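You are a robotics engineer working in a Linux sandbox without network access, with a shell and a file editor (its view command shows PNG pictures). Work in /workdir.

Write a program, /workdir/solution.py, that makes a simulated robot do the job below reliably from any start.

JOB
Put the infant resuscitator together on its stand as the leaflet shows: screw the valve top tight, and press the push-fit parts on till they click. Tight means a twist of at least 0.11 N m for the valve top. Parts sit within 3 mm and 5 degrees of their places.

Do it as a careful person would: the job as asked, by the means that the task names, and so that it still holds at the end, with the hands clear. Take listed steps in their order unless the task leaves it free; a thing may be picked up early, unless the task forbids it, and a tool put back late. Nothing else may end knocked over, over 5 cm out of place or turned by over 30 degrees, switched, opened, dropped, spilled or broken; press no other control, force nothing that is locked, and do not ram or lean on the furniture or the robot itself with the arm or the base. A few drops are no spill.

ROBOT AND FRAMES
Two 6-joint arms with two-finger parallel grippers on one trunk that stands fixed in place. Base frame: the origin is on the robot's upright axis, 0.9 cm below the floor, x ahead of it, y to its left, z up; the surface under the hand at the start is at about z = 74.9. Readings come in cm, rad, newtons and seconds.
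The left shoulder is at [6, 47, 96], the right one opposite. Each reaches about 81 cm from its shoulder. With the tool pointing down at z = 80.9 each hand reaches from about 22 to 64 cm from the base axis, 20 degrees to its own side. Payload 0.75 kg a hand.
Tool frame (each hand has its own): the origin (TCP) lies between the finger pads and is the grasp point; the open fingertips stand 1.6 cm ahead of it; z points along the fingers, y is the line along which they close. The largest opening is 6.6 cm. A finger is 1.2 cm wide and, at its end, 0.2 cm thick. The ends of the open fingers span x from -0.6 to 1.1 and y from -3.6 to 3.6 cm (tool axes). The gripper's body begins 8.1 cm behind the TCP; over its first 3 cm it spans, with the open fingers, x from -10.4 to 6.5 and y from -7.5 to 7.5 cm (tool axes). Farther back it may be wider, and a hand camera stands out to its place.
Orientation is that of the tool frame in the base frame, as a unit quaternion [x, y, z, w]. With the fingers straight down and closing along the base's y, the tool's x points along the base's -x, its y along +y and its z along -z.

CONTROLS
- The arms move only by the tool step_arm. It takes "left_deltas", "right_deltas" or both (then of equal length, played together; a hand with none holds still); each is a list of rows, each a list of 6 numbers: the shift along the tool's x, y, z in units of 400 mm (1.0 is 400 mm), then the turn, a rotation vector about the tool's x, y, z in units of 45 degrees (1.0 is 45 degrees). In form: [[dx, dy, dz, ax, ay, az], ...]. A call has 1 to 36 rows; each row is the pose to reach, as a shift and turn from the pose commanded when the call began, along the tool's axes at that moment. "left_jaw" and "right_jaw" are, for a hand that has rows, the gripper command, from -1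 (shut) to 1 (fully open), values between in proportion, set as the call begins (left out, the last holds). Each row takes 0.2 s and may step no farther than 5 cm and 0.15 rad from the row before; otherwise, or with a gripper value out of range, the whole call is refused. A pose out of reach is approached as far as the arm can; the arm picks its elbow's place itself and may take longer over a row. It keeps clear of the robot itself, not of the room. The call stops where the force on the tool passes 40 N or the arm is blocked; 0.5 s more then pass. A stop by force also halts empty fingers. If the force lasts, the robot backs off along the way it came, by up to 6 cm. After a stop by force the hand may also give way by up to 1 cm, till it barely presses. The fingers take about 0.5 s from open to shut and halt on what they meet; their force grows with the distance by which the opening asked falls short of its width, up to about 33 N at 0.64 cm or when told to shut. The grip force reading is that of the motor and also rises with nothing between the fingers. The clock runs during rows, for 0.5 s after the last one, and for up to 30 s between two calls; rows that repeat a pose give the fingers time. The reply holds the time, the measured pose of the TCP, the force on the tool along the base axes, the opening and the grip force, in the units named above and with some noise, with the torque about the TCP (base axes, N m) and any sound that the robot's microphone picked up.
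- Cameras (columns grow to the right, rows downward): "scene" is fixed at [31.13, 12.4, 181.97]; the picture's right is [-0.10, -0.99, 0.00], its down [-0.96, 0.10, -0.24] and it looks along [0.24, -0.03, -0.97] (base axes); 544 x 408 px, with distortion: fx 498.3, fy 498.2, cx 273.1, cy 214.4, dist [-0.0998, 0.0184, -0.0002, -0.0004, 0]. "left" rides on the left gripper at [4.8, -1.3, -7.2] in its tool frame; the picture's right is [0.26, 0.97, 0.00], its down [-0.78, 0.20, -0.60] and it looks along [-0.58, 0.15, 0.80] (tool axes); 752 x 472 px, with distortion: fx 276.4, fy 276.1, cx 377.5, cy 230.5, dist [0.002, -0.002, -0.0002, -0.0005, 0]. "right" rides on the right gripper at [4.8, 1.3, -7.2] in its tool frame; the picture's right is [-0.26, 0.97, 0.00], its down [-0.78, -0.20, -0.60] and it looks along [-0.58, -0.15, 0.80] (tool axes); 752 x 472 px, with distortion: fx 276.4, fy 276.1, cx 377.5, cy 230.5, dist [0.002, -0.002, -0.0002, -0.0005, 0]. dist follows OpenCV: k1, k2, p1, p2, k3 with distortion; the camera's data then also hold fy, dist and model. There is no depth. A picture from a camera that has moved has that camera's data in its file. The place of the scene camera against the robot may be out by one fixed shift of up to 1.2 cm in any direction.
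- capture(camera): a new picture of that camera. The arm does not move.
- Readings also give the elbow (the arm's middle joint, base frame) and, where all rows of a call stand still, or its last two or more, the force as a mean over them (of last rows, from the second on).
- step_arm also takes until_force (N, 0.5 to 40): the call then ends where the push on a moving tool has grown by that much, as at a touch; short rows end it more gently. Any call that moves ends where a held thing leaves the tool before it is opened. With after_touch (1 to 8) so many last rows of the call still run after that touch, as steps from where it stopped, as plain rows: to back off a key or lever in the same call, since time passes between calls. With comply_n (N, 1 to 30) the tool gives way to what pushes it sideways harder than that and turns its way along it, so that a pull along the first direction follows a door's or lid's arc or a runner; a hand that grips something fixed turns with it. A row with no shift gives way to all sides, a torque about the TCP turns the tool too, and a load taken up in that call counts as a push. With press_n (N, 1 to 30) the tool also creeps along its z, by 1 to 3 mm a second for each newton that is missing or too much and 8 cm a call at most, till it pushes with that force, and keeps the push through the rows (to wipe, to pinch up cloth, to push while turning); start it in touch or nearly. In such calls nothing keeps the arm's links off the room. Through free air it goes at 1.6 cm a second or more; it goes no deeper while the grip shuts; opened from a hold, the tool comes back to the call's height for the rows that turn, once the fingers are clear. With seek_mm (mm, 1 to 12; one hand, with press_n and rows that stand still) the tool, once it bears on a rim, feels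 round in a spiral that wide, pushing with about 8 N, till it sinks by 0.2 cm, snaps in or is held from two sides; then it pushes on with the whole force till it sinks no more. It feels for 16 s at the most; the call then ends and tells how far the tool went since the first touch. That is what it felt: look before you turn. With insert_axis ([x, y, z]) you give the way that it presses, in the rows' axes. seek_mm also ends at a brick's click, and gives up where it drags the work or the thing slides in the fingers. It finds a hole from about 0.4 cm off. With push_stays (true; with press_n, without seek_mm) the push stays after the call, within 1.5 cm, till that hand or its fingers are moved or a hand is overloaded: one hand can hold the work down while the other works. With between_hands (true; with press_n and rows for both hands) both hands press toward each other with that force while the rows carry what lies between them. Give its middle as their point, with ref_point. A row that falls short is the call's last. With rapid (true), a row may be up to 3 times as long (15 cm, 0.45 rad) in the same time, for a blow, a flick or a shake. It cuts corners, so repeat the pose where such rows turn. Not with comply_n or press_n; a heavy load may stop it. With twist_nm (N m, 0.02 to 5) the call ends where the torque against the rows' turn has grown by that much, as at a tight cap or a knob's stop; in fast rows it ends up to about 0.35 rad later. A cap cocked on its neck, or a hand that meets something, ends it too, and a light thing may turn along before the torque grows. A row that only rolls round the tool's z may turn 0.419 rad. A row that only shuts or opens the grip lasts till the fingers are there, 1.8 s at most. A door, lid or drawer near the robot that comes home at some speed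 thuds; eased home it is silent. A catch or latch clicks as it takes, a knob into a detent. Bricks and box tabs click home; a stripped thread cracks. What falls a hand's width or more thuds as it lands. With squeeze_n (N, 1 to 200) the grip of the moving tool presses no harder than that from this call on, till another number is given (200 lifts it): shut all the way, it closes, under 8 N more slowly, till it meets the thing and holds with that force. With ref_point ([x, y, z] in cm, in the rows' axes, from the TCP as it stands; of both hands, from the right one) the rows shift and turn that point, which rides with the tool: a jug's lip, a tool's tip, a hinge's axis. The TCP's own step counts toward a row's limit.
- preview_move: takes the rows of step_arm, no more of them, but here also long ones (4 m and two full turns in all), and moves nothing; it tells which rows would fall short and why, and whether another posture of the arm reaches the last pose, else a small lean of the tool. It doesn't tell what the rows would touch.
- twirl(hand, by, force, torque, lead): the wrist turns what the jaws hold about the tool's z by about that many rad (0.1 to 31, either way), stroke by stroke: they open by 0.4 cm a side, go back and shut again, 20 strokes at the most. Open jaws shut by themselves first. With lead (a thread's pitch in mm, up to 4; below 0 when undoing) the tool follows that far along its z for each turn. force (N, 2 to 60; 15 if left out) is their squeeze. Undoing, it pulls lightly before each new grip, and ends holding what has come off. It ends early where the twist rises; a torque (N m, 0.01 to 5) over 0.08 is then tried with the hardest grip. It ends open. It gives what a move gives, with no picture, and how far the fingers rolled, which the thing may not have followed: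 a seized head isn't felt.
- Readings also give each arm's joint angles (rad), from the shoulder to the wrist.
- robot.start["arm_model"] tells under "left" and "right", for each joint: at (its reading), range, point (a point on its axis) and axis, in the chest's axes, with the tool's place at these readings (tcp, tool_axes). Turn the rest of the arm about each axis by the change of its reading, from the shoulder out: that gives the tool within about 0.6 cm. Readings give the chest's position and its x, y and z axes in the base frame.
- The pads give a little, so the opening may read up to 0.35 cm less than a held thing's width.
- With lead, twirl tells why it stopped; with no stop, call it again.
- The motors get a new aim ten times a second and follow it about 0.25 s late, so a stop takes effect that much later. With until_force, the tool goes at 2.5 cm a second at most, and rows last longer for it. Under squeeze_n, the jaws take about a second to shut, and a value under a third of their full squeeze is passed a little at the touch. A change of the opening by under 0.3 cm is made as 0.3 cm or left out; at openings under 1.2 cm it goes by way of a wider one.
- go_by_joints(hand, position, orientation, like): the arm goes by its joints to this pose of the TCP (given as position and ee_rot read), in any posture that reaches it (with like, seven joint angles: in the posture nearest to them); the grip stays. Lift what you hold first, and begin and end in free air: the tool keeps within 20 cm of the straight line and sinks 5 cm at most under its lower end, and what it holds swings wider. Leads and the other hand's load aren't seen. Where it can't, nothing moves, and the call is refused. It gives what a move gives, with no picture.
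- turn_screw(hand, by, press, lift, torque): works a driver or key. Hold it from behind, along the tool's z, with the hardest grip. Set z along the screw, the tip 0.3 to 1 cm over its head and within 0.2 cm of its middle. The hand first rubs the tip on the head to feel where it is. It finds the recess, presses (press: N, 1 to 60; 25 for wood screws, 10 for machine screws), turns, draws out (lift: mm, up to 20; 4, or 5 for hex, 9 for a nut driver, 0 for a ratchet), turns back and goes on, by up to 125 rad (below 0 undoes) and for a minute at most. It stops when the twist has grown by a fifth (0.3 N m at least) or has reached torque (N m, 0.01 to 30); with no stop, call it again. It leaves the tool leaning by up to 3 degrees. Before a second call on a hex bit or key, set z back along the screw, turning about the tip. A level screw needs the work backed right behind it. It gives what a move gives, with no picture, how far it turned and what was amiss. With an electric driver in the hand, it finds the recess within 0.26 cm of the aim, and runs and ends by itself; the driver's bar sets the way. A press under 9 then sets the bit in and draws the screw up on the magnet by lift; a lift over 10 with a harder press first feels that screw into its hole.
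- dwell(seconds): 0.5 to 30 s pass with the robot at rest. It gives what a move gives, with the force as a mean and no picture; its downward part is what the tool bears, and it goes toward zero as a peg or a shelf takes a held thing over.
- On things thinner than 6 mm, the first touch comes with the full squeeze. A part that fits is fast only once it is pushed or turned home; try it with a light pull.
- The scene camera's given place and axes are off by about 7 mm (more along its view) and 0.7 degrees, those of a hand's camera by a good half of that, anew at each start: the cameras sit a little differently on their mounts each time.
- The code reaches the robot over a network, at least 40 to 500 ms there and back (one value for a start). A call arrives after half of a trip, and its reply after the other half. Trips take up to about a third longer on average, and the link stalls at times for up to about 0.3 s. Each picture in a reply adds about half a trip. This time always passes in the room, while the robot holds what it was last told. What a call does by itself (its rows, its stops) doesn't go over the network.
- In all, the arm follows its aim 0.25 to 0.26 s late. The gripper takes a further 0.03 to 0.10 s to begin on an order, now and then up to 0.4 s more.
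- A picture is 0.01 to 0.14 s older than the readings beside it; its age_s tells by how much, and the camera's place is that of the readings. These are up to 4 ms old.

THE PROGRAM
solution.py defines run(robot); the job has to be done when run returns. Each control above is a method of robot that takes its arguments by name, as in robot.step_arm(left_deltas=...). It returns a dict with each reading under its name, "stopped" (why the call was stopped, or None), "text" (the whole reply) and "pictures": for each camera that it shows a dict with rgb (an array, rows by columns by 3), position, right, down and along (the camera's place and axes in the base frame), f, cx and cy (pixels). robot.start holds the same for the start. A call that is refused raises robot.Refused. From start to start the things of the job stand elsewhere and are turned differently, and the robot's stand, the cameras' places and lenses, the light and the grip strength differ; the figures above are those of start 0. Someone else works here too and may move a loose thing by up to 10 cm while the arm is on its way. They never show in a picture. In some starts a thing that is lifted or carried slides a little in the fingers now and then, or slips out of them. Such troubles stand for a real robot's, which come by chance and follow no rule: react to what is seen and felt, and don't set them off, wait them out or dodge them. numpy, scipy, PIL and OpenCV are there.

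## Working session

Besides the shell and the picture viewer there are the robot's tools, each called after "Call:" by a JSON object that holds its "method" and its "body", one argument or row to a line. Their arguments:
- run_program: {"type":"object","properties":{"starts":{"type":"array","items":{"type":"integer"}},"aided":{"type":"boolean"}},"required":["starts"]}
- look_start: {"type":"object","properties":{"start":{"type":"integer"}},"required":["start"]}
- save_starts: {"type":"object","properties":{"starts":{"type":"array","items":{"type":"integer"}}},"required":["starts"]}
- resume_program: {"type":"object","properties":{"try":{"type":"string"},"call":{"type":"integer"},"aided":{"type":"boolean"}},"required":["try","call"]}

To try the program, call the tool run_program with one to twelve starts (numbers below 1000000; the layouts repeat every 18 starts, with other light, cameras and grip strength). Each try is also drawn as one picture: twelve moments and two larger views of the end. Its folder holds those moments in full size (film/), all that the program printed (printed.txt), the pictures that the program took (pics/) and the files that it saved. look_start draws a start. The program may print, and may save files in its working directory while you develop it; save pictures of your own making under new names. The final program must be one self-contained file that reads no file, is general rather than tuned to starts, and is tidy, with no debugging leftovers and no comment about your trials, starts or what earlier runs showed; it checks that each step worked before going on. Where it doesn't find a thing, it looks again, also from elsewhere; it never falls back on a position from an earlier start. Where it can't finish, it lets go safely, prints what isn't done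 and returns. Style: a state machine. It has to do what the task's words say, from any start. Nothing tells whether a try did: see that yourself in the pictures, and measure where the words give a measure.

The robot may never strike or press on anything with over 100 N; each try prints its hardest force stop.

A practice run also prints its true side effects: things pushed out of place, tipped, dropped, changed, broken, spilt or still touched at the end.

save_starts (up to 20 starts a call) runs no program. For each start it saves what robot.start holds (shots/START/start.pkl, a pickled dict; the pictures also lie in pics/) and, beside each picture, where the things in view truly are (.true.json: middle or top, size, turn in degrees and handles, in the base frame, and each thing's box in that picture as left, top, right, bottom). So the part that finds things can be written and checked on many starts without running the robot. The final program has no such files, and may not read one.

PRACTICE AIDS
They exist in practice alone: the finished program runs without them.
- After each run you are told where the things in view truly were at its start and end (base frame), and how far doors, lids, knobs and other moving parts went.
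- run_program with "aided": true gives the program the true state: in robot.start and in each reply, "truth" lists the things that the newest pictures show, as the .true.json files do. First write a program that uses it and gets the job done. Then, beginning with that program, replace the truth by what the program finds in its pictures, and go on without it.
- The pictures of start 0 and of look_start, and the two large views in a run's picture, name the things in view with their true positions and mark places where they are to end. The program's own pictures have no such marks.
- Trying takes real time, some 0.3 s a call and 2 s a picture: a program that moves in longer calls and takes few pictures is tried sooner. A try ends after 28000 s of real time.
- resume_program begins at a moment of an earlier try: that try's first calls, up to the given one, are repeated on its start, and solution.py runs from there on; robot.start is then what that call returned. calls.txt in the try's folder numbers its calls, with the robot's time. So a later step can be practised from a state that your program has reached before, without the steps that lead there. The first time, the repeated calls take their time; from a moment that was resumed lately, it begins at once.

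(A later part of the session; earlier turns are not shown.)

```bash
cd /workdir && cat src/a_geometry.py src/b_parts.py
```

```text
"""Puts the infant resuscitator together on its stand.

Lengths are in cm, angles in rad.  A pose is a 4 x 4 matrix; a small change of a pose is six numbers,
a shift and then a rotation vector.  The state machine is the class Job at the end of the file.
"""
import collections
import functools
import itertools
from dataclasses import dataclass

import cv2
import numpy as np
from scipy.spatial import ConvexHull, cKDTree
from scipy.spatial.transform import Rotation


# ---------------------------------------------------------------------------------------------
# Geometry
# ---------------------------------------------------------------------------------------------

X, Y, Z = 0, 1, 2
UP = np.array([0.0, 0.0, 1.0])
norm = np.linalg.norm


def unit(v):
    v = np.asarray(v, float)
    return v / np.maximum(norm(v, axis=-1, keepdims=True), 1e-12)


def shift(x=0.0, y=0.0, z=0.0):
    """Pure shifts; arrays give arrays of poses."""
    by = np.stack(np.broadcast_arrays(x, y, z), -1)
    pose = np.tile(np.eye(4), by.shape[:-1] + (1, 1))
    pose[..., :3, 3] = by
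    return pose


def spin(axis, angle):
    """Pure turns about one of the axes; an array gives an array of poses."""
    i, j = (axis + 1) % 3, (axis + 2) % 3
    pose = np.zeros(np.shape(angle) + (4, 4))
    pose[..., axis, axis] = pose[..., 3, 3] = 1
    pose[..., i, i] = pose[..., j, j] = np.cos(angle)
    pose[..., j, i] = np.sin(angle)
    pose[..., i, j] = -pose[..., j, i]
    return pose


def inv(pose):
    back = np.eye(4)
    back[:3, :3] = pose[:3, :3].T
    back[:3, 3] = -pose[:3, 3] @ pose[:3, :3]
    return back


def put(pose, points):
    """Points given in a pose's frame, in the frame that the pose is given in."""
    return np.asarray(points, float) @ pose[:3, :3].T + pose[:3, 3]


def change(six):
    pose = np.eye(4)
    pose[:3, :3] = cv2.Rodrigues(np.array(six[3:], float))[0]
    pose[:3, 3] = six[:3]
    return pose


def between(a, b):
    """The change, in a's axes, that leads from pose a to pose b."""
    step = inv(a) @ b
    return np.r_[step[:3, 3], Rotation.from_matrix(step[:3, :3]).as_rotvec()]


def adjoint(pose):
    """Carries a small change from a pose's frame into the frame that the pose is given in."""
    x, y, z = pose[:3, 3]
    out = np.zeros((6, 6))
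    out[:3, :3] = out[3:, 3:] = pose[:3, :3]
    out[:3, 3:] = np.array([[0, -z, y], [z, 0, -x], [-y, x, 0]]) @ pose[:3, :3]
    return out


def wrap(angle):
    return (angle + np.pi) % (2 * np.pi) - np.pi


def lean(pose):
    """The angle between a pose's z and the z of its frame."""
    return np.arccos(np.clip(pose[..., 2, 2], -1, 1))


def heading(pose):
    """How far a pose is turned about the z of its frame, going by its y."""
    return np.arctan2(-pose[..., 0, 1], pose[..., 1, 1])


def grid(*axes):
    """All combinations of the given values, as one flat array for each argument."""
    return [a.ravel() for a in np.meshgrid(*axes, indexing="ij")]


def strew(a, b, step, most=80):
    """Evenly spaced points on the line from a to b."""
    count = int(np.clip(round(norm(b - a) / step), 1, most))
    return a + np.outer((np.arange(count) + 0.5) / count, b - a)


class Lathe:
    """A solid of revolution; its profile (radius, height) runs counter-clockwise round the material."""

    def __init__(self, profile, place=np.eye(4)):
        self.a = np.array(profile, float)
        self.b = np.roll(self.a, -1, 0)
        self.normals = unit(self.b - self.a)[:, ::-1] * [1, -1]
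        self.place, self.back = place, np.linalg.inv(place)
        middle = (self.a[:, 1].min() + self.a[:, 1].max()) / 2
        self.centre, self.size = put(place, [0, 0, middle]), norm(self.a - [0, middle], axis=1).max()

    def edges(self, eye, step):
        """Points on the edges that face the eye, their directions, and which are on the silhouette."""
        x, y, height = put(self.back, eye)
        away, bearing = max(np.hypot(x, y), 1e-6), np.arctan2(y, x)
        found = []
        for a, b, before, after in zip(self.a, self.b, np.roll(self.normals, 1, 0), self.normals):
            r, z = a
            if r > 0:
                count = int(np.clip(2 * np.pi * r / step, 8, 120))
                t = bearing + (np.arange(count) + 0.5) * 2 * np.pi / count
                out = away * np.cos(t - bearing) - r
                first, second = (n[0] * out + n[1] * (height - z) > 0 for n in (before, after))
                rim = (first != second) & (before[0] * after[1] > before[1] * after[0])
                keep = rim | (first & second & (before @ after < 0.85))
                c, s = np.cos(t[keep]), np.sin(t[keep])
                found.append(np.stack([r * c, r * s, z + 0 * c, -s, c, 0 * c, rim[keep]], 1))
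            if abs(after[0]) > 1e-3 and r + b[0] > 0 and norm(b - a) > step / 2:
                grazing = (r - after[1] * (height - z) / after[0]) / away
                if abs(grazing) < 1:
                    line = strew(a, b, step)
                    for t in bearing + np.arccos(grazing) * np.array([1, -1]):
                        plane = np.array([[np.cos(t), np.sin(t), 0], [0, 0, 1]])
                        found.append(np.hstack([line @ plane, np.tile([*unit(b - a) @ plane, 1], (len(line), 1))]))
        found = np.vstack(found)
        return put(self.place, found[:, :3]), found[:, 3:6] @ self.place[:3, :3].T, found[:, 6] > 0

    def hides(self, points, eye):
        p = put(self.back, points)
        d = unit(put(self.back, eye) - p)
        dd, pd, pp = ((u[:, :2] * v[:, :2]).sum(1, keepdims=True) for u, v in ((d, d), (p, d), (p, p)))
        pz, dz = p[:, 2:], d[:, 2:]
        flat = np.abs(self.normals[:, 0]) < 1e-3
        with np.errstate(all="ignore"):
            a, b = self.a[flat], self.b[flat]
            t = (a[:, 1] - pz) / dz
            r = np.sqrt(dd * t * t + 2 * pd * t + pp)
            hit = ((t > 0.03) & ((r - a[:, 0]) * (r - b[:, 0]) < 0)).any(1)
            a, b = self.a[~flat], self.b[~flat]
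            slope = (b[:, 0] - a[:, 0]) / (b[:, 1] - a[:, 1])
            r0, r1 = a[:, 0] + slope * (pz - a[:, 1]), slope * dz
            qa, qb, qc = dd - r1 * r1, pd - r0 * r1, pp - r0 * r0
            root = np.sqrt(qb * qb - qa * qc)
            for t in ((root - qb) / qa, (-root - qb) / qa):
                z = pz + t * dz
                hit |= ((t > 0.03) & ((z - a[:, 1]) * (z - b[:, 1]) < 0)).any(1)
        return hit

    def skin(self, step):
        """Points all over the surface."""
        rings = []
        for r, z in np.vstack([self.a] + [strew(a, b, step) for a, b in zip(self.a, self.b)]):
            t = np.linspace(0, 2 * np.pi, int(2 * np.pi * r / step) + 1, endpoint=False)
            rings.append(np.stack([r * np.cos(t), r * np.sin(t), z + 0 * t], 1))
        return put(self.place, np.vstack(rings))


class Hull:
    """The convex solid round the given corners; it hides whatever comes within margin of it."""

    def __init__(self, corners, margin=0.0):
        self.corners = np.array(corners, float)
        hull = ConvexHull(self.corners)
        self.planes, self.faces, self.margin = hull.equations, hull.simplices, margin
        self.joins = [(i, j, *np.delete(hull.simplices[i], k))
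                      for i, near in enumerate(hull.neighbors) for k, j in enumerate(near)
                      if j > i and self.planes[i, :3] @ self.planes[j, :3] < 0.9999]
        self.centre = self.corners.mean(0)
        self.size = norm(self.corners - self.centre, axis=1).max() + margin

    def edges(self, eye, step):
        front = self.planes @ np.r_[eye, 1] > 0
        found = [np.zeros((0, 7))]
        for i, j, a, b in self.joins:
            if front[i] or front[j]:
                a, b = self.corners[a], self.corners[b]
                line = strew(a, b, step, 40)
                found.append(np.hstack([line, np.tile([*unit(b - a), front[i] != front[j]], (len(line), 1))]))
        found = np.vstack(found)
        return found[:, :3], found[:, 3:6], found[:, 6] > 0

    def hides(self, points, eye):
        rate = (eye - points) @ self.planes[:, :3].T
        t = (self.margin - points @ self.planes[:, :3].T - self.planes[:, 3]) / (rate + 1e-12)
        enters, leaves = np.where(rate < 0, t, 0).max(1).clip(0), np.where(rate > 0, t, 1).min(1).clip(None, 1)
        return (leaves - enters) * norm(eye - points, axis=1) > 0.03

    def skin(self, step):
        points = [self.corners]
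        for a, b, c in self.corners[self.faces]:
            u, v = grid(*(np.linspace(0, 1, int(norm(end - a) / step) + 2) for end in (b, c)))
            points.append((a + np.outer(u, b - a) + np.outer(v, c - a))[u + v < 1.001])
        return np.vstack(points)


def block(x, y, z, margin=0.0):
    return Hull(list(itertools.product(x, y, z)), margin)


def visible(points, eye, solids):
    """Which of the points the eye sees past the solids, all in one frame."""
    clear = np.ones(len(points), bool)
    rays = unit(points - eye)
    for solid in solids:
        offset = solid.centre - eye
        along = (rays @ offset).clip(0)
        near = clear & (offset @ offset - along ** 2 < solid.size ** 2)
        if near.any():
            clear[near] = ~solid.hides(points[near], eye)
    return clear


# ---------------------------------------------------------------------------------------------
# The things of the job
# ---------------------------------------------------------------------------------------------

LYING = spin(Y, np.pi / 2)
DOWN = spin(Y, np.pi)                           # the tool pointing down, closing along y
TIP = np.array([0.26, 0.0, 1.6])                # midway between the fingertips, in the tool frame


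def pointing(yaw, tilt):
    """The tool pointing down, then swung forward by tilt toward the bearing yaw."""
    return spin(Z, yaw) @ spin(Y, -np.asarray(tilt)) @ DOWN


@dataclass(eq=False)
class Grip:
    """How a part is held: across its axis, at a height above its foot where it is so wide."""
    height: float
    width: float
    opening: float
    soft: bool = False          # whether the fingers squash it to an oval
    shut_to: float = 0.0        # it would be too oval to go on if they closed any farther
    bite: float = 0.0           # how far the fingertips reach past that place
    off: float = 0.0            # how far beside the axis, where a wall is pinched

    def pose(self, yaw, tilt):
        """The tool's pose in the part's frame."""
        corner = 0.0 if self.bite else 0.5 * np.abs(np.sin(tilt))
        ahead = 0.4 * self.off * np.sin(tilt)
        return (spin(Z, yaw) @ shift(ahead, -self.off, self.height + corner) @ pointing(0, tilt)
                @ shift(*self.bite * UP - TIP))


@dataclass(eq=False)
class Kind:
    """A thing's shape, upright with its foot at the origin, and for a part how it is mounted."""
    name: str
    solids: list
    colour: list = None         # the ranges that its tint lies in
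    grip: Grip = None
    fit: str = ""               # "push", "lay" or "screw"
    on: "Kind" = None           # what it is mounted on
    seat: np.ndarray = None     # its pose on that
    entry: float = 0.0          # the heights above the seat where the two begin to overlap,
    narrows: float = 0.0        # where they begin to fit closely
    drop: float = 0.0           # and down to which the fingers bring it
    ledge: tuple = None         # radius and height of a face that the fingertips can press on

    def __post_init__(self):
        self.skins = [solid.skin(np.clip(solid.size / 8, 0.4, 2.0)) for solid in self.solids]
        self.skin = np.vstack(self.skins)
        self.centre = self.solids[0].centre
        self.size = norm(self.skin - self.centre, axis=1).max()
        self.round = len(self.solids) == 1
        self.rise = self.entry + 1.5 - self.drop
        self.rough = 0.3 if self.size > 12 else 0.015        # how far the shape may be off

    def squashed(self, across, width):
        squash = np.eye(4)
        squash[:3, :3] -= np.clip(1 - width / self.grip.width, 0, 0.6) * np.outer(across, across)
        return Kind(self.name, [Lathe(self.solids[0].a, squash)], self.colour)

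    def rests(self):
        """For each face that it can lie on, the foot first: its poses on the ground, turned all round."""
        planes, downs = ConvexHull(self.skin - self.skin.mean(0)).equations, [-UP]
        for *down, depth in planes[(-planes[:, 3]).argsort()] if self.fit else []:
            stable = (planes @ np.r_[-depth * np.array(down), 1]).max() < 1e-3
            down = np.array([np.hypot(*down[:2]), 0, down[2]] if self.round else down)
            if stable and (downs @ down).max() < 0.95:
                downs.append(down)
        rests = []
        for x, y, z in downs:
            pose = spin(Y, np.arccos(np.clip(-z, -1, 1))) @ spin(Z, -np.arctan2(y, x))
            pose = shift(*-put(pose, self.centre)[:2], max(-put(pose, self.skin)[:, 2].min(), 0)) @ pose
            turns = 1 if self.round and abs(z) > 0.999 else int(np.clip(8 * self.size, 24, 73))
            rests.append(spin(Z, np.arange(turns) * 2 * np.pi / turns) @ pose)
        return rests


STAND = Kind("stand", [
    Lathe([(1.47, 1.16), (1.97, 1.16), (1.97, 3.6), (1.47, 3.6)]),
    block((-7.2, 7.2), (-7.2, 7.2), (0, 1.16))],
    [(-0.25, 0.25), (-0.3, 0.3), (-9, -0.5)],
    Grip(2.3, 0.7, 2.6, off=1.5))
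SOCKET = Kind("socket", STAND.solids[:1], STAND.colour)
HOUSING = Kind("intake housing", [
    Lathe([(0, 0), (1.27, 0), (1.27, 2.32), (2.17, 2.32), (2.17, 3.47), (1.57, 3.47), (1.57, 4.41), (0.21, 4.41),
           (0.21, 5.95), (0, 5.95)])],
    [(-0.25, 0.03), (-0.02, 0.2), (-1.7, -0.15)],
    Grip(2.6, 4.4, 6.4), "lay", STAND, shift(z=1.28), entry=2.35, narrows=2.35, ledge=(1.0, 4.41))
DISC = Kind("intake disc", [
    Lathe([(0.24, 0), (1.4, 0), (1.4, 0.16), (0.6, 0.16), (0.6, 1.15), (0.24, 1.15)])],
    [(0, 0.28), (-9, -0.32), (-1.5, 9)],
    Grip(0.4, 1.18, 3.6, soft=True), "lay", HOUSING, shift(z=4.5), entry=1.5, narrows=1.5, ledge=(1.05, 0.16))
BAG = Kind("bag", [
    Lathe([(0, 5), (1.79, 5), (1.79, 0), (2.0, 0), (2.0, 1.39), (2.56, 2.3), (2.92, 3.3), (3.09, 4.4), (3.08, 8.1),
           (3.02, 9.2), (2.78, 10.2), (1.96, 11.34), (1.96, 11.72), (1.57, 11.72), (1.57, 12.82), (0, 12.82)])],
    [(-0.25, -0.06), (-0.02, 0.16), (-0.9, 9)],
    Grip(6.5, 6.02, 6.6, soft=True, bite=1.0), "push", HOUSING, shift(z=3.52), entry=2.5, narrows=1.0,
    ledge=(1.35, 12.82))
BODY = Kind("valve body", [
    Lathe([(0, 0), (2.0, 0), (2.0, 2.91), (1.76, 2.91), (1.76, 3.88), (1.53, 3.88), (1.53, 3.44), (0, 3.44)]),
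    Lathe([(0, 1.51), (1.0, 1.51), (1.0, 2.6), (0.7, 2.6), (0.7, 3.41), (0, 3.41)], shift(x=5.0)),
    block((1.8, 5.0), (-0.55, 0.55), (1.44, 2.34))],
    [(-9, -0.27), (0.22, 9), (-1.3, 0.05)],
    Grip(1.6, 4.0, 6.2), "push", BAG, shift(z=11.75), entry=1.2, narrows=1.2, ledge=(0.7, 3.44))
LIP = Kind("lip valve", [
    Lathe([(0, 0), (1.4, 0), (1.4, 0.19), (0.75, 0.19), (0.75, 1.61), (0.2, 2.45), (0, 2.45)])],
    [(0.28, 0.9), (-9, -0.15), (-1.4, 9)],
    Grip(0.75, 1.47, 3.8, soft=True), "lay", BODY, shift(z=3.46), entry=0.5, narrows=0.5)
TOP = Kind("valve top", [
    Lathe([(0.78, 0), (2.22, 0), (2.22, 1.31), (1.04, 1.31), (1.04, 4.94), (0.78, 4.94)])],
    [(-0.12, 0.15), (-0.35, 0.05), (-0.9, 0.1)],
    Grip(0.35, 4.45, 6.4), "screw", BODY, shift(z=2.98), entry=3.0, narrows=1.05, drop=0.5)
RING = Kind("membrane ring", [
    Lathe([(1.17, 0), (1.9, 0), (1.9, 0.1), (1.43, 0.1), (1.43, 1.06), (1.17, 1.06)])],
    [(-9, -0.3), (-9, 0.05), (-1.5, -0.05)],
    Grip(0.55, 0.4, 1.8, off=1.25), "lay", TOP, shift(z=1.35), entry=3.6, narrows=3.6, drop=3.15, ledge=(1.7, 0.1))
DIVERTER = Kind("exhaust diverter", [
    Lathe([(1.12, 1.4), (2.0, 1.4), (2.0, 0), (2.25, 0), (2.25, 1.6), (1.12, 1.6)]),
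    Lathe([(0, 2.1), (0.69, 2.1), (0.69, 3.39), (0, 3.39)], shift(z=0.71) @ LYING)],
    [(-0.15, 0.05), (-0.08, 0.14), (-0.4, 9)],
    Grip(0.4, 4.5, 6.4), "push", TOP, shift(z=1.45), entry=3.6, narrows=2.2, ledge=(1.75, 1.6))
MASK = Kind("face mask", [
    Lathe([(1.24, 0), (1.51, 0), (1.51, 1.48), (2.43, 2.5), (2.8, 3.23), (2.8, 3.68), (2.55, 4), (2.08, 4),
           (1.77, 3.68), (1.77, 3.2), (1.24, 1.9)])],
    [(-0.42, -0.15), (0.02, 0.22), (-1.1, 9)],
    Grip(2.9, 5.45, 6.6, soft=True, shut_to=5.0), "push", TOP, shift(z=3.1), entry=1.9, narrows=1.8, ledge=(2.3, 4.0))
LIMITER = Kind("pressure limiter", [
    Lathe([(0, 1.2), (0.78, 1.2), (0.78, 0), (1.02, 0), (1.03, 2.34), (0.37, 2.34), (0.37, 2.8), (0, 2.8)])],
    [(0.25, 9), (-0.25, 9), (-1.3, 9)],
    Grip(1.3, 2.05, 4.4, bite=0.4), "push", BODY, shift(5.0, 0, 2.57), entry=0.85, narrows=0.85, ledge=(0.75, 2.34))
LEAFLET_ORDER = [HOUSING, DISC, BAG, BODY, LIP, TOP, RING, DIVERTER, MASK, LIMITER]

MAT = 0.8                       # the height of a tray's floor
TRAY = Kind("tray", [block((-11.6, 11.6), (-10.6, 10.6), (0, MAT))]
            + [block((11.6 * s, 12 * s), (-10.3, 10.3), (0, 1.4)) for s in (-1, 1)]
            + [block((-11.3, 11.3), (10.6 * s, 11 * s), (0, 1.4)) for s in (-1, 1)],
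            [(-0.55, -0.18), (0.13, 0.35), (-0.6, 9)])
LEAFLET = Kind("leaflet", [Hull([(x, y, z) for x, z in ((-9.65, 0), (0, 26.5), (9.65, 0)) for y in (-21, 21)])])
```

```bash
cd /workdir && cat src/g_search.py
```

```text
# ---------------------------------------------------------------------------------------------
# Searching the table
# ---------------------------------------------------------------------------------------------

CELL = 0.5
GROUND = np.stack(np.meshgrid(np.arange(15, 90, CELL), np.arange(-75, 75, CELL), 0, indexing="ij"), -1)[:, :, 0]


def peak(layer):
    return np.unravel_index(layer.argmax(), layer.shape)


class Search:
    """Looks for things anywhere on the table, in several pictures at once, and notes them in the world."""

    def __init__(self, world, pictures):
        self.world, self.pictures = world, pictures

    def overhead(self, layer_of):
        """A map of the table: the mean of what layer_of makes of each picture, where nothing is in the way."""
        total, count = 0.0, 0.01
        for picture in self.pictures:
            points = put(inv(picture.pose) @ self.world.table.pose, GROUND + 1.2 * UP)
            shown = picture.shows(points[::2, ::2], self.world.screens(picture)).astype(np.float32)
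            scale = picture.f / np.maximum(points[..., 2], 5)
            weight = cv2.erode(cv2.resize(shown, None, fx=2, fy=2), None) * scale
            total, count = total + weight * layer_of(picture, picture.pixels(points), scale), count + weight
        return total / count

    def support(self, lines, poses, slack):
        """For each pose, how well the pictures show edges within about slack pixels of these lines on it."""
        points = np.vstack([strew(a, b, 3.5) for a, b in lines])
        farther = np.vstack([strew(a, b, 3.5) + 0.1 * unit(b - a) for a, b in lines])
        total, count = np.zeros(len(poses)), np.full(len(poses), 1.0 * len(points))
        for picture in self.pictures:
            maps = np.array([blurred(layer, slack) for layer in picture.edges_by_direction()])
            free = cv2.erode(blurred(picture.rgb.max(2), 4), np.ones((9, 9))) > 60
            for some in np.array_split(np.arange(len(poses)), len(poses) // 2000 + 1):
                seen = inv(picture.pose) @ poses[some]
                at, on = (picture.pixels(p @ seen[:, :3, :3].swapaxes(1, 2) + seen[:, None, :3, 3]) for p in (points, farther))
                x, y = np.moveaxis(np.rint(at.clip(0, picture.size - 1)).astype(int), -1, 0)
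                shown = picture.inside(at) & free[y, x]
                total[some] += (maps[direction((on - at)[..., ::-1] * [1, -1]), y, x] * shown).sum(1) / 255
                count[some] += shown.sum(1)
        return total / count

    def place_lines(self, lines, xs, ys):
        """The pose on the table, roughly facing the robot, at which these lines are best borne out."""
        x, y, yaw = grid(xs, ys, np.arange(-0.7, 0.71, 0.05))
        poses = self.world.table.pose @ shift(x, y) @ spin(Z, yaw)
        x, y, yaw = grid(np.arange(-2, 2.1, 0.4), np.arange(-2, 2.1, 0.5), np.arange(-0.05, 0.051, 0.01))
        poses = poses[self.support(lines, poses, 4).argmax()] @ shift(x, y) @ spin(Z, yaw)
        return poses[self.support(lines, poses, 1.5).argmax()]

    def find_edge(self):
        self.world.edge = self.place_lines(np.array([[(0, -60, 0), (0, 60, 0)]]), np.arange(12, 46), 0)

    def find_leaflet(self):
        front = LEAFLET.solids[0].corners[[[0, 1], [1, 3], [3, 2], [2, 0]]]
        self.world.note(LEAFLET, self.place_lines(front, np.arange(56, 101, 2), np.arange(-60, 61, 2)), 1.0)

    def find_trays(self):
        blue = self.overhead(lambda picture, pixels, _: likeness(tint(picture.colours(pixels)) - picture.white, TRAY.colour))
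        x, y = np.mgrid[-36:37, -36:37] * CELL
        turns = spin(Z, np.arange(0, np.pi, 0.05))
        for _ in range(3):
            mats = [(np.abs(np.dstack([x, y]) @ turn[:2, :2]) < TRAY.solids[0].corners.max(0)[:2]).all(2) for turn in turns]
            scores = np.array([cv2.filter2D(blue.astype(np.float32), -1, mat / mat.sum()) for mat in mats])
            k, i, j = peak(scores)
            dbg('tray', scores.max())
            if scores.max() < 0.45:
                break
            self.confirm(self.world.note(TRAY, self.world.table.pose @ shift(*GROUND[i, j]) @ turns[k], 1.0))
            blue[norm(GROUND - GROUND[i, j], axis=2) < 16] = 0

    def spots(self):
        """The places where something has edges in all directions, and how marked each is."""
        def roundness(picture, pixels, scale):
            layers = [blurred(sample(blurred(layer, 1.5), pixels) / np.float32(255), 3) for layer in picture.edges_by_direction()]
            return scale / np.mean(1 / (np.array(layers) + 1e-3), 0)

        marks = self.overhead(roundness)
        peaks = (marks >= cv2.dilate(marks, np.ones((7, 7)))) & (marks > 0.02) & (self.world.inland(GROUND) > -1)
        order = (-marks[peaks]).argsort()[:90]
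        spots = GROUND[peaks][order]
        return zip(spots + np.outer(self.world.floor(spots), UP), marks[peaks][order])

    def views(self, point):
        """The few pictures that show a place best, with their screens."""
        found = []
        for picture in sorted(self.pictures, key=lambda picture: norm(picture.pose[:3, 3] - point) / picture.f):
            screens = self.world.screens(picture)
            if picture.shows(put(inv(picture.pose), point + 1.5 * (AROUND + UP)), screens).mean() > 0.8:
                found.append((picture, screens))
                if len(found) == 3:
                    break
        return found

    def scan(self, kind, rests, spot, views, reach):
        """A rough measure of the pose near a place that best fits the edges in the views, and that pose."""
        offsets = np.stack(np.meshgrid(*[np.arange(-reach, reach, 0.15)] * 2, 0), -1)[:, :, 0]
        poses, scores = shift(*spot) @ rests, 0.0
        for picture, _ in views[:2]:
            back = inv(picture.pose)
            pixels = picture.pixels(put(back, put(poses[0], kind.centre) + offsets))
            pixels -= picture.pixels(put(back @ poses[0], kind.centre))
            span = int(min(np.abs(pixels).max() + 2, 70))
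            slid = [Outline(picture, kind, back @ pose, spacing=max(span / 8, 2)).slide(span) for pose in poses]
            scores += np.array([sample(blurred(cv2.dilate(each, None), 1.0), pixels + span) for each in slid])
        k, i, j = peak(scores)
        pose, (picture, screens) = shift(*offsets[i, j]) @ poses[k], views[0]
        return scores.max() / len(views[:2]) * picture.has_colour(kind, inv(picture.pose) @ pose, screens), pose

    def judge(self, kind, pose, views):
        """How well a thing at about this pose fits the views, in shape and colour."""
        fits = []
        for picture, screens in views:
            carried = adjoint(inv(pose) @ self.world.table.pose)
            doubt = carried @ self.world.expect(picture, self.world.table)[1] @ carried.T + np.diag([0.1] * 3 + [0.025] * 3) ** 2
            fits.append(track(picture, kind, inv(picture.pose) @ pose, doubt, screens))
        return sum(fit.quality * fit.share for fit in fits) / (sum(fit.share for fit in fits) + 0.1)

    def confirm(self, thing):
        for picture in sorted(self.pictures, key=lambda picture: norm(picture.pose[:3, 3] - thing.centre) / picture.f):
            self.world.measure(picture, thing, strict=True)

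    def find(self, kinds):
        """Notes those of the kinds that are found: the surest first, and upright ones before others."""
        places, guesses, found = [], [], []
        for spot, mark in self.spots():
            views = self.views(spot)
            if views:
                picture = views[0][0]
                patch = spot + np.stack(np.meshgrid(*[np.arange(-2.5, 2.6, 0.25)] * 2, 1), -1)[:, :, 0]
                tints = tint(picture.colours(picture.pixels(put(inv(picture.pose), patch)))) - picture.white
                places.append((spot, views, {kind: mark * min((likeness(tints, kind.colour) ** 4).mean(), 0.25)
                                             for kind in kinds}))
        for faces, most, sure in ((slice(1), 6, 0.62), (slice(1, None), 3, 0.45)):
            places = [place for place in places if not self.taken(place[0])]
            for kind in set(kinds) - set(self.world.things):
                scans = [(*self.scan(kind, rests, spot, views, kind.size + 0.5), views) for rests in kind.rests[faces]
                         for spot, views, _ in sorted(places, key=lambda place: -place[2][kind])[:most]]
                scans.sort(key=lambda scan: -scan[0])
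                guesses += [(self.judge(kind, pose, views), kind, pose) for _, pose, views in scans[:3]]
            for quality, kind, pose in sorted(guesses, key=lambda guess: -guess[0]):
                dbg('guess', kind.name, quality, put(pose, kind.centre), np.degrees(lean(pose)))
                if quality > sure and kind not in self.world.things and not self.taken(put(pose, kind.centre)):
                    found.append(self.world.note(kind, pose, 3.0 if kind is SOCKET else 0.4))
        for thing in found:
            self.confirm(thing)

    def find_stand(self):
        """The pale plate hardly shows, so the black socket is looked for first."""
        self.find([SOCKET])
        if SOCKET not in self.world.things:
            raise Trouble("the stand is not to be found")
        socket = self.world.things[SOCKET]
        self.world.forget(socket)
        views = self.views(socket.centre)
        pose = self.scan(STAND, spin(Z, np.arange(0, np.pi / 2, 0.04)), socket.pose[:3, 3], views, 0.5)[1]
        self.confirm(self.world.note(STAND, pose, 0.3))

    def taken(self, spot):
        return any(norm((put(thing.pose, thing.kind.skins[0]) - spot)[:, :2], axis=1).min() < 1.0
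                   for thing in self.world.things.values())
```

```bash
cd /workdir && cat src/e_vision.py
```

```text
# ---------------------------------------------------------------------------------------------
# Fitting a known shape to the edges in a picture
# ---------------------------------------------------------------------------------------------

DIRECTIONS = 12


def camera_pose(data):
    pose = shift(*data["position"])
    pose[:3, :3] = Rotation.from_matrix(np.array([data["right"], data["down"], data["along"]]).T).as_matrix()
    return pose


def direction(normals):
    return np.rint(np.arctan2(normals[..., 1], normals[..., 0]) / np.pi * DIRECTIONS).astype(int) % DIRECTIONS


def blurred(layer, width):
    return cv2.GaussianBlur(layer, (0, 0), width)


def sample(layer, pixels):
    return cv2.remap(layer, pixels.astype(np.float32), None, cv2.INTER_LINEAR)


def tint(rgb):
    """Colours as the logarithms of red over green, of blue over green and of the brightness."""
    logs = np.log(np.clip(rgb, 0, None) + 8.0)
    return np.stack([logs[..., 0] - logs[..., 1], logs[..., 2] - logs[..., 1], logs.max(-1)], -1)


def white_of(rgb):
    """The tint that a camera gives the table and the other pale things in the room."""
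    red, blue, light = tints = tint(rgb[::4, ::4]).reshape(-1, 3).T
    return np.median(tints[:, (light > np.median(light) - 0.2) & (np.abs(red) < 0.22) & (np.abs(blue + 0.1) < 0.28)], 1)


def likeness(tints, ranges):
    """1 for tints within the ranges, and ever less for those outside."""
    return np.exp(-np.square((tints - np.clip(tints, *np.transpose(ranges))) / [0.12, 0.12, 0.4]).sum(-1))


class Picture:
    """One picture, with its lens, the chain of links that led to its camera, and the arms as they stood."""

    def __init__(self, data, camera, white):
        self.data, self.camera, self.chain, self.white, self.arms = data, camera, camera.chain(), white, []
        self.rgb = np.asarray(data["rgb"], np.float32)
        self.f = data["f"]
        self.size = np.array(self.rgb.shape[1::-1])
        self.edge_maps = None

    @property
    def pose(self):
        return locate(self.chain)[0]

    def pixels(self, points):
        """Where points, given in the camera's frame, show."""
        k1, k2, p1, p2, _ = self.data["dist"]
        depth = np.maximum(points[..., 2], 0.01)
        x, y = points[..., 0] / depth, points[..., 1] / depth
        rr = np.minimum(x * x + y * y, 3.0)
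        gain = 1 + k1 * rr + k2 * rr * rr + 2 * np.clip(p1 * y + p2 * x, -0.01, 0.01)
        return np.stack([self.f * (x * gain + p2 * rr) + self.data["cx"],
                         self.data["fy"] * (y * gain + p1 * rr) + self.data["cy"]], -1)

    def inside(self, pixels):
        return ((pixels > 4) & (pixels < self.size - 5)).all(-1)

    def shows(self, points, screens):
        """Which of the points, given in the camera's frame, are in the picture and not behind a screen."""
        keep = self.inside(self.pixels(points))
        for solids, eye in screens:
            keep[keep] = visible(put(eye, points[keep]), eye[:3, 3], solids)
        return keep

    def colours(self, pixels):
        return cv2.remap(self.rgb, pixels.astype(np.float32), None, cv2.INTER_CUBIC, borderMode=cv2.BORDER_REPLICATE)

    def has_colour(self, kind, pose, screens):
        """How well the picture has a thing's colour where it would show."""
        points = kind.skins[0][::len(kind.skins[0]) // 300 + 1]
        points = put(pose, points[visible(points, inv(pose)[:3, 3], kind.solids)])
        pixels = self.pixels(points[self.shows(points, screens)])
        if len(pixels) < 3:
            return 0.0
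        return likeness(np.median(tint(self.colours(pixels[None])[0]), 0) - self.white, kind.colour)

    def edges_across(self, pixels, normals, reach):
        """Along each pixel's normal: the offsets of the edges there, and how much each is to be believed."""
        offsets = np.arange(-reach - 1, reach + 1.01, 0.5)
        spots = pixels[:, None] + offsets[:, None] * normals[:, None]
        sideways = normals[:, None, ::-1] * [-1.2, 1.2]
        line = sum(self.colours(spots + k * sideways) for k in (-1, 0, 1)) / 3
        slope = 12 * norm(line[:, 2:] - line[:, :-2], axis=2) / np.sqrt(line[:, 1:-1].mean(2).clip(0) + 30)
        left, middle, right = slope[:, :-2], slope[:, 1:-1], slope[:, 2:]
        peak = (middle > left) & (middle >= right)
        strength = middle * peak
        belief = strength ** 2 / (strength ** 2 + 100) * (0.4 + 0.6 * strength / (strength.max(1)[:, None] + 1e-6))
        return offsets[2:-2] + 0.25 * peak * (right - left) / np.maximum(2 * middle - left - right, 1e-6), belief

    def edges_by_direction(self):
        """For each of a few directions, how much of an edge each pixel has across it, from 0 to 255."""
        if self.edge_maps is None:
            smooth = blurred(self.rgb, 0.8)
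            gain = 1.5 / np.sqrt(smooth.mean(2, keepdims=True) + 30)
            gx, gy = cv2.Sobel(smooth, -1, 1, 0) * gain, cv2.Sobel(smooth, -1, 0, 1) * gain
            xx, xy, yy = (gx * gx).sum(2), (gx * gy).sum(2), (gy * gy).sum(2)
            total = xx + yy + 1e-6
            strength = 255 * np.sqrt(total) / (np.sqrt(total) + 6)
            shares = (0.5 + (np.cos(t) * (xx - yy) / 2 + np.sin(t) * xy) / total
                      for t in np.linspace(0, 2 * np.pi, DIRECTIONS, endpoint=False, dtype=np.float32))
            self.edge_maps = np.array([(cv2.pow(share, 5) * strength).astype(np.uint8) for share in shares])
        return self.edge_maps


class Outline:
    """The edges of a shape as a picture should show them, if the shape has this pose in the camera's frame.

    Screens are whatever else may hide it: pairs of solids and the camera's pose in their frame.
    """

    def __init__(self, picture, kind, pose, screens=(), spacing=2.0):
        self.picture, self.pose = picture, pose
        eye = inv(pose)[:3, 3]
        step = spacing * norm(eye - kind.centre) / picture.f
        points, ways, rim = (np.concatenate(a) for a in zip(*(solid.edges(eye, step) for solid in kind.solids)))
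        keep = visible(points, eye, kind.solids)
        whole = keep.sum()
        keep[keep] = picture.shows(put(pose, points[keep]), screens)
        self.share = keep.sum() / max(whole, 1)
        self.points, rim = points[keep], rim[keep]
        self.pixels = picture.pixels(put(pose, self.points))
        self.normals = unit(picture.pixels(put(pose, self.points + 0.01 * ways[keep])) - self.pixels)[:, ::-1] * [1, -1]
        i, j = cKDTree(self.pixels).query_pairs(2.6, output_type="ndarray").T
        beside = np.abs(((self.pixels[i] - self.pixels[j]) * self.normals[i]).sum(1)) > 0.45
        beside &= np.abs((self.normals[i] * self.normals[j]).sum(1)) > 0.9
        crowded = np.isin(np.arange(len(rim)), np.r_[i[beside], j[beside]])
        self.weights = np.where(crowded, np.where(rim, 0.4, 0.025), np.where(rim, 1.0, 0.5))
        self.enough = self.weights.sum() > 6

    def rates(self):
        """How far each point moves across its edge, in pixels, as the pose changes."""
        moved = [self.picture.pixels(put(self.pose @ change(1e-4 * six), self.points)) for six in np.eye(6)]
        return ((np.array(moved) - self.pixels) * self.normals).sum(2).T * 1e4

    def slide(self, reach):
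        """How well the outline lies on edges for each shift in the picture of up to reach pixels."""
        side = 2 * reach + 1
        score = np.zeros((side, side), np.float32)
        if not self.enough:
            return score
        maps = self.picture.edges_by_direction()
        pixels = np.rint(self.pixels).astype(int)
        low, high = pixels.min(0) - reach, pixels.max(0) + reach + 1
        first, last = low.clip(0), np.minimum(high, self.picture.size)
        maps = np.pad(maps[:, first[1]:last[1], first[0]:last[0]],
                      [(0, 0)] + [(first[k] - low[k], high[k] - last[k]) for k in (1, 0)])
        for (x, y), way, weight in zip(pixels - low - reach, direction(self.normals), self.weights.astype(np.float32)):
            score += weight * maps[way, y:y + side, x:x + side]
        return score / (255 * float(self.weights.sum()))


@dataclass
class Fit:
    """A pose in the camera's frame, the share of its edges that were found, and the equations they give."""
    pose: np.ndarray
    quality: float = 0.0
    share: float = 0.0
    info: np.ndarray = None
    pull: np.ndarray = None

    @property
    def seen(self):
        return self.quality > 0.45


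def swung(picture, kind, pose, pixels):
    """The pose, swung round the camera so that the thing shows so many pixels farther on."""
    centre = put(pose, kind.centre)
    moved = centre + np.r_[pixels, 0] * centre[2] / picture.f
    return change(np.r_[0, 0, 0, np.cross(unit(centre), unit(moved))]) @ pose


def snap(picture, kind, pose, expected, doubt, screens, widths=(2.5, 1.5, 1.0, 0.7)):
    """Draws a pose onto the nearest edges, in ever narrower bands; doubt is the covariance of the expected pose."""
    prior = np.linalg.inv(doubt)
    for width in widths:
        outline = Outline(picture, kind, pose, screens)
        if not outline.enough:
            return Fit(pose, share=outline.share)
        offsets, belief = picture.edges_across(outline.pixels, outline.normals, np.ceil(2 * width + 1))
        rates, step, rows = outline.rates(), np.zeros(6), np.arange(len(offsets))
        weights = outline.weights / outline.weights.sum()
        worth = min(outline.weights.sum() / 3, 24) / (0.5 * width) ** 2
        astray = between(expected, pose)
        for _ in range(5):
            misses = offsets - (rates @ step)[:, None]
            likely = belief * np.exp(-0.5 * (misses / width) ** 2)
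            best = likely.argmax(1)
            found = weights * likely[rows, best]
            info, pull = worth * (rates.T * found) @ rates, worth * (rates.T * found) @ misses[rows, best]
            more = np.linalg.solve(info + prior / width ** 2, pull - prior / width ** 2 @ (astray + step))
            step += more
        pose = pose @ change(step)
    colour = picture.has_colour(kind, pose, screens) if kind.colour else 1.0
    return Fit(pose, colour * found.sum(), outline.share, info, pull - info @ more)


def track(picture, kind, expected, doubt, screens):
    """The best fit near an expected pose, searching as widely as the doubt about it asks for."""
    outline = Outline(picture, kind, expected, screens, 3.0)
    if not outline.enough:
        return Fit(expected, share=outline.share)
    rates = outline.rates()
    blur = np.sqrt(((rates @ doubt) * rates).sum(1).max())
    fits = [snap(picture, kind, expected, expected, doubt, screens, (2.5, 1.5, 1.0, 0.7) if blur > 1.2 else (1.2, 0.7))]
    if not kind.round and doubt[5, 5] > 0.03 ** 2:
        turns = fits[0].pose @ spin(Z, np.arange(-1, 1.01, 0.1) * min(3 * np.sqrt(doubt[5, 5]), 0.6))
        start = max(turns, key=lambda pose: Outline(picture, kind, pose, screens, 4.0).slide(1).max())
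        fits.append(snap(picture, kind, start, expected, doubt, screens, (4.0, 2.5, 1.5, 1.0, 0.7)))
    if blur > 1.5:
        reach = int(min(3 * blur + 1, 70))
        y, x = np.mgrid[-reach:reach + 1, -reach:reach + 1]
        score = blurred(outline.slide(reach), 0.8) * (1 - 0.15 * (x * x + y * y) / reach ** 2)
        for _ in range(3):
            best = np.unravel_index(score.argmax(), score.shape)
            start = swung(picture, kind, expected, [x[best], y[best]])
            fits.append(snap(picture, kind, start, expected, doubt, screens, (4.0, 2.5, 1.5, 1.0, 0.7)))
            score[np.hypot(x - x[best], y - y[best]) < 5] = 0
            if max(fit.quality for fit in fits) > 0.6:
                break
    return max((fit for fit in fits if fit.share > 0.6 * outline.share), key=lambda fit: fit.quality,
               default=Fit(expected, share=outline.share))


def as_sighting(fit, picture, kind, chain):
    """A fit's equations, weakened by what soft edges and small faults of the shape leave in doubt."""
    radius = kind.solids[0].size
    sight = kind.centre - inv(fit.pose)[:3, 3]
    depth = sight * np.hypot(max(0.25, norm(sight) / 60) * norm(sight) / picture.f, kind.rough) / radius
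    floor = np.diag([kind.rough ** 2] * 3 + [(kind.rough / kind.size) ** 2] * 3)
    floor[:3, :3] += np.outer(depth, depth)
    about = adjoint(shift(*kind.centre))
    weaken = np.linalg.inv(np.eye(6) + fit.info @ about @ floor @ about.T)
    root = np.linalg.cholesky(weaken @ fit.info + 1e-4 * np.eye(6))
    return Sighting(picture.chain, chain, fit.pose, root.T, np.linalg.solve(root, weaken @ fit.pull))
```

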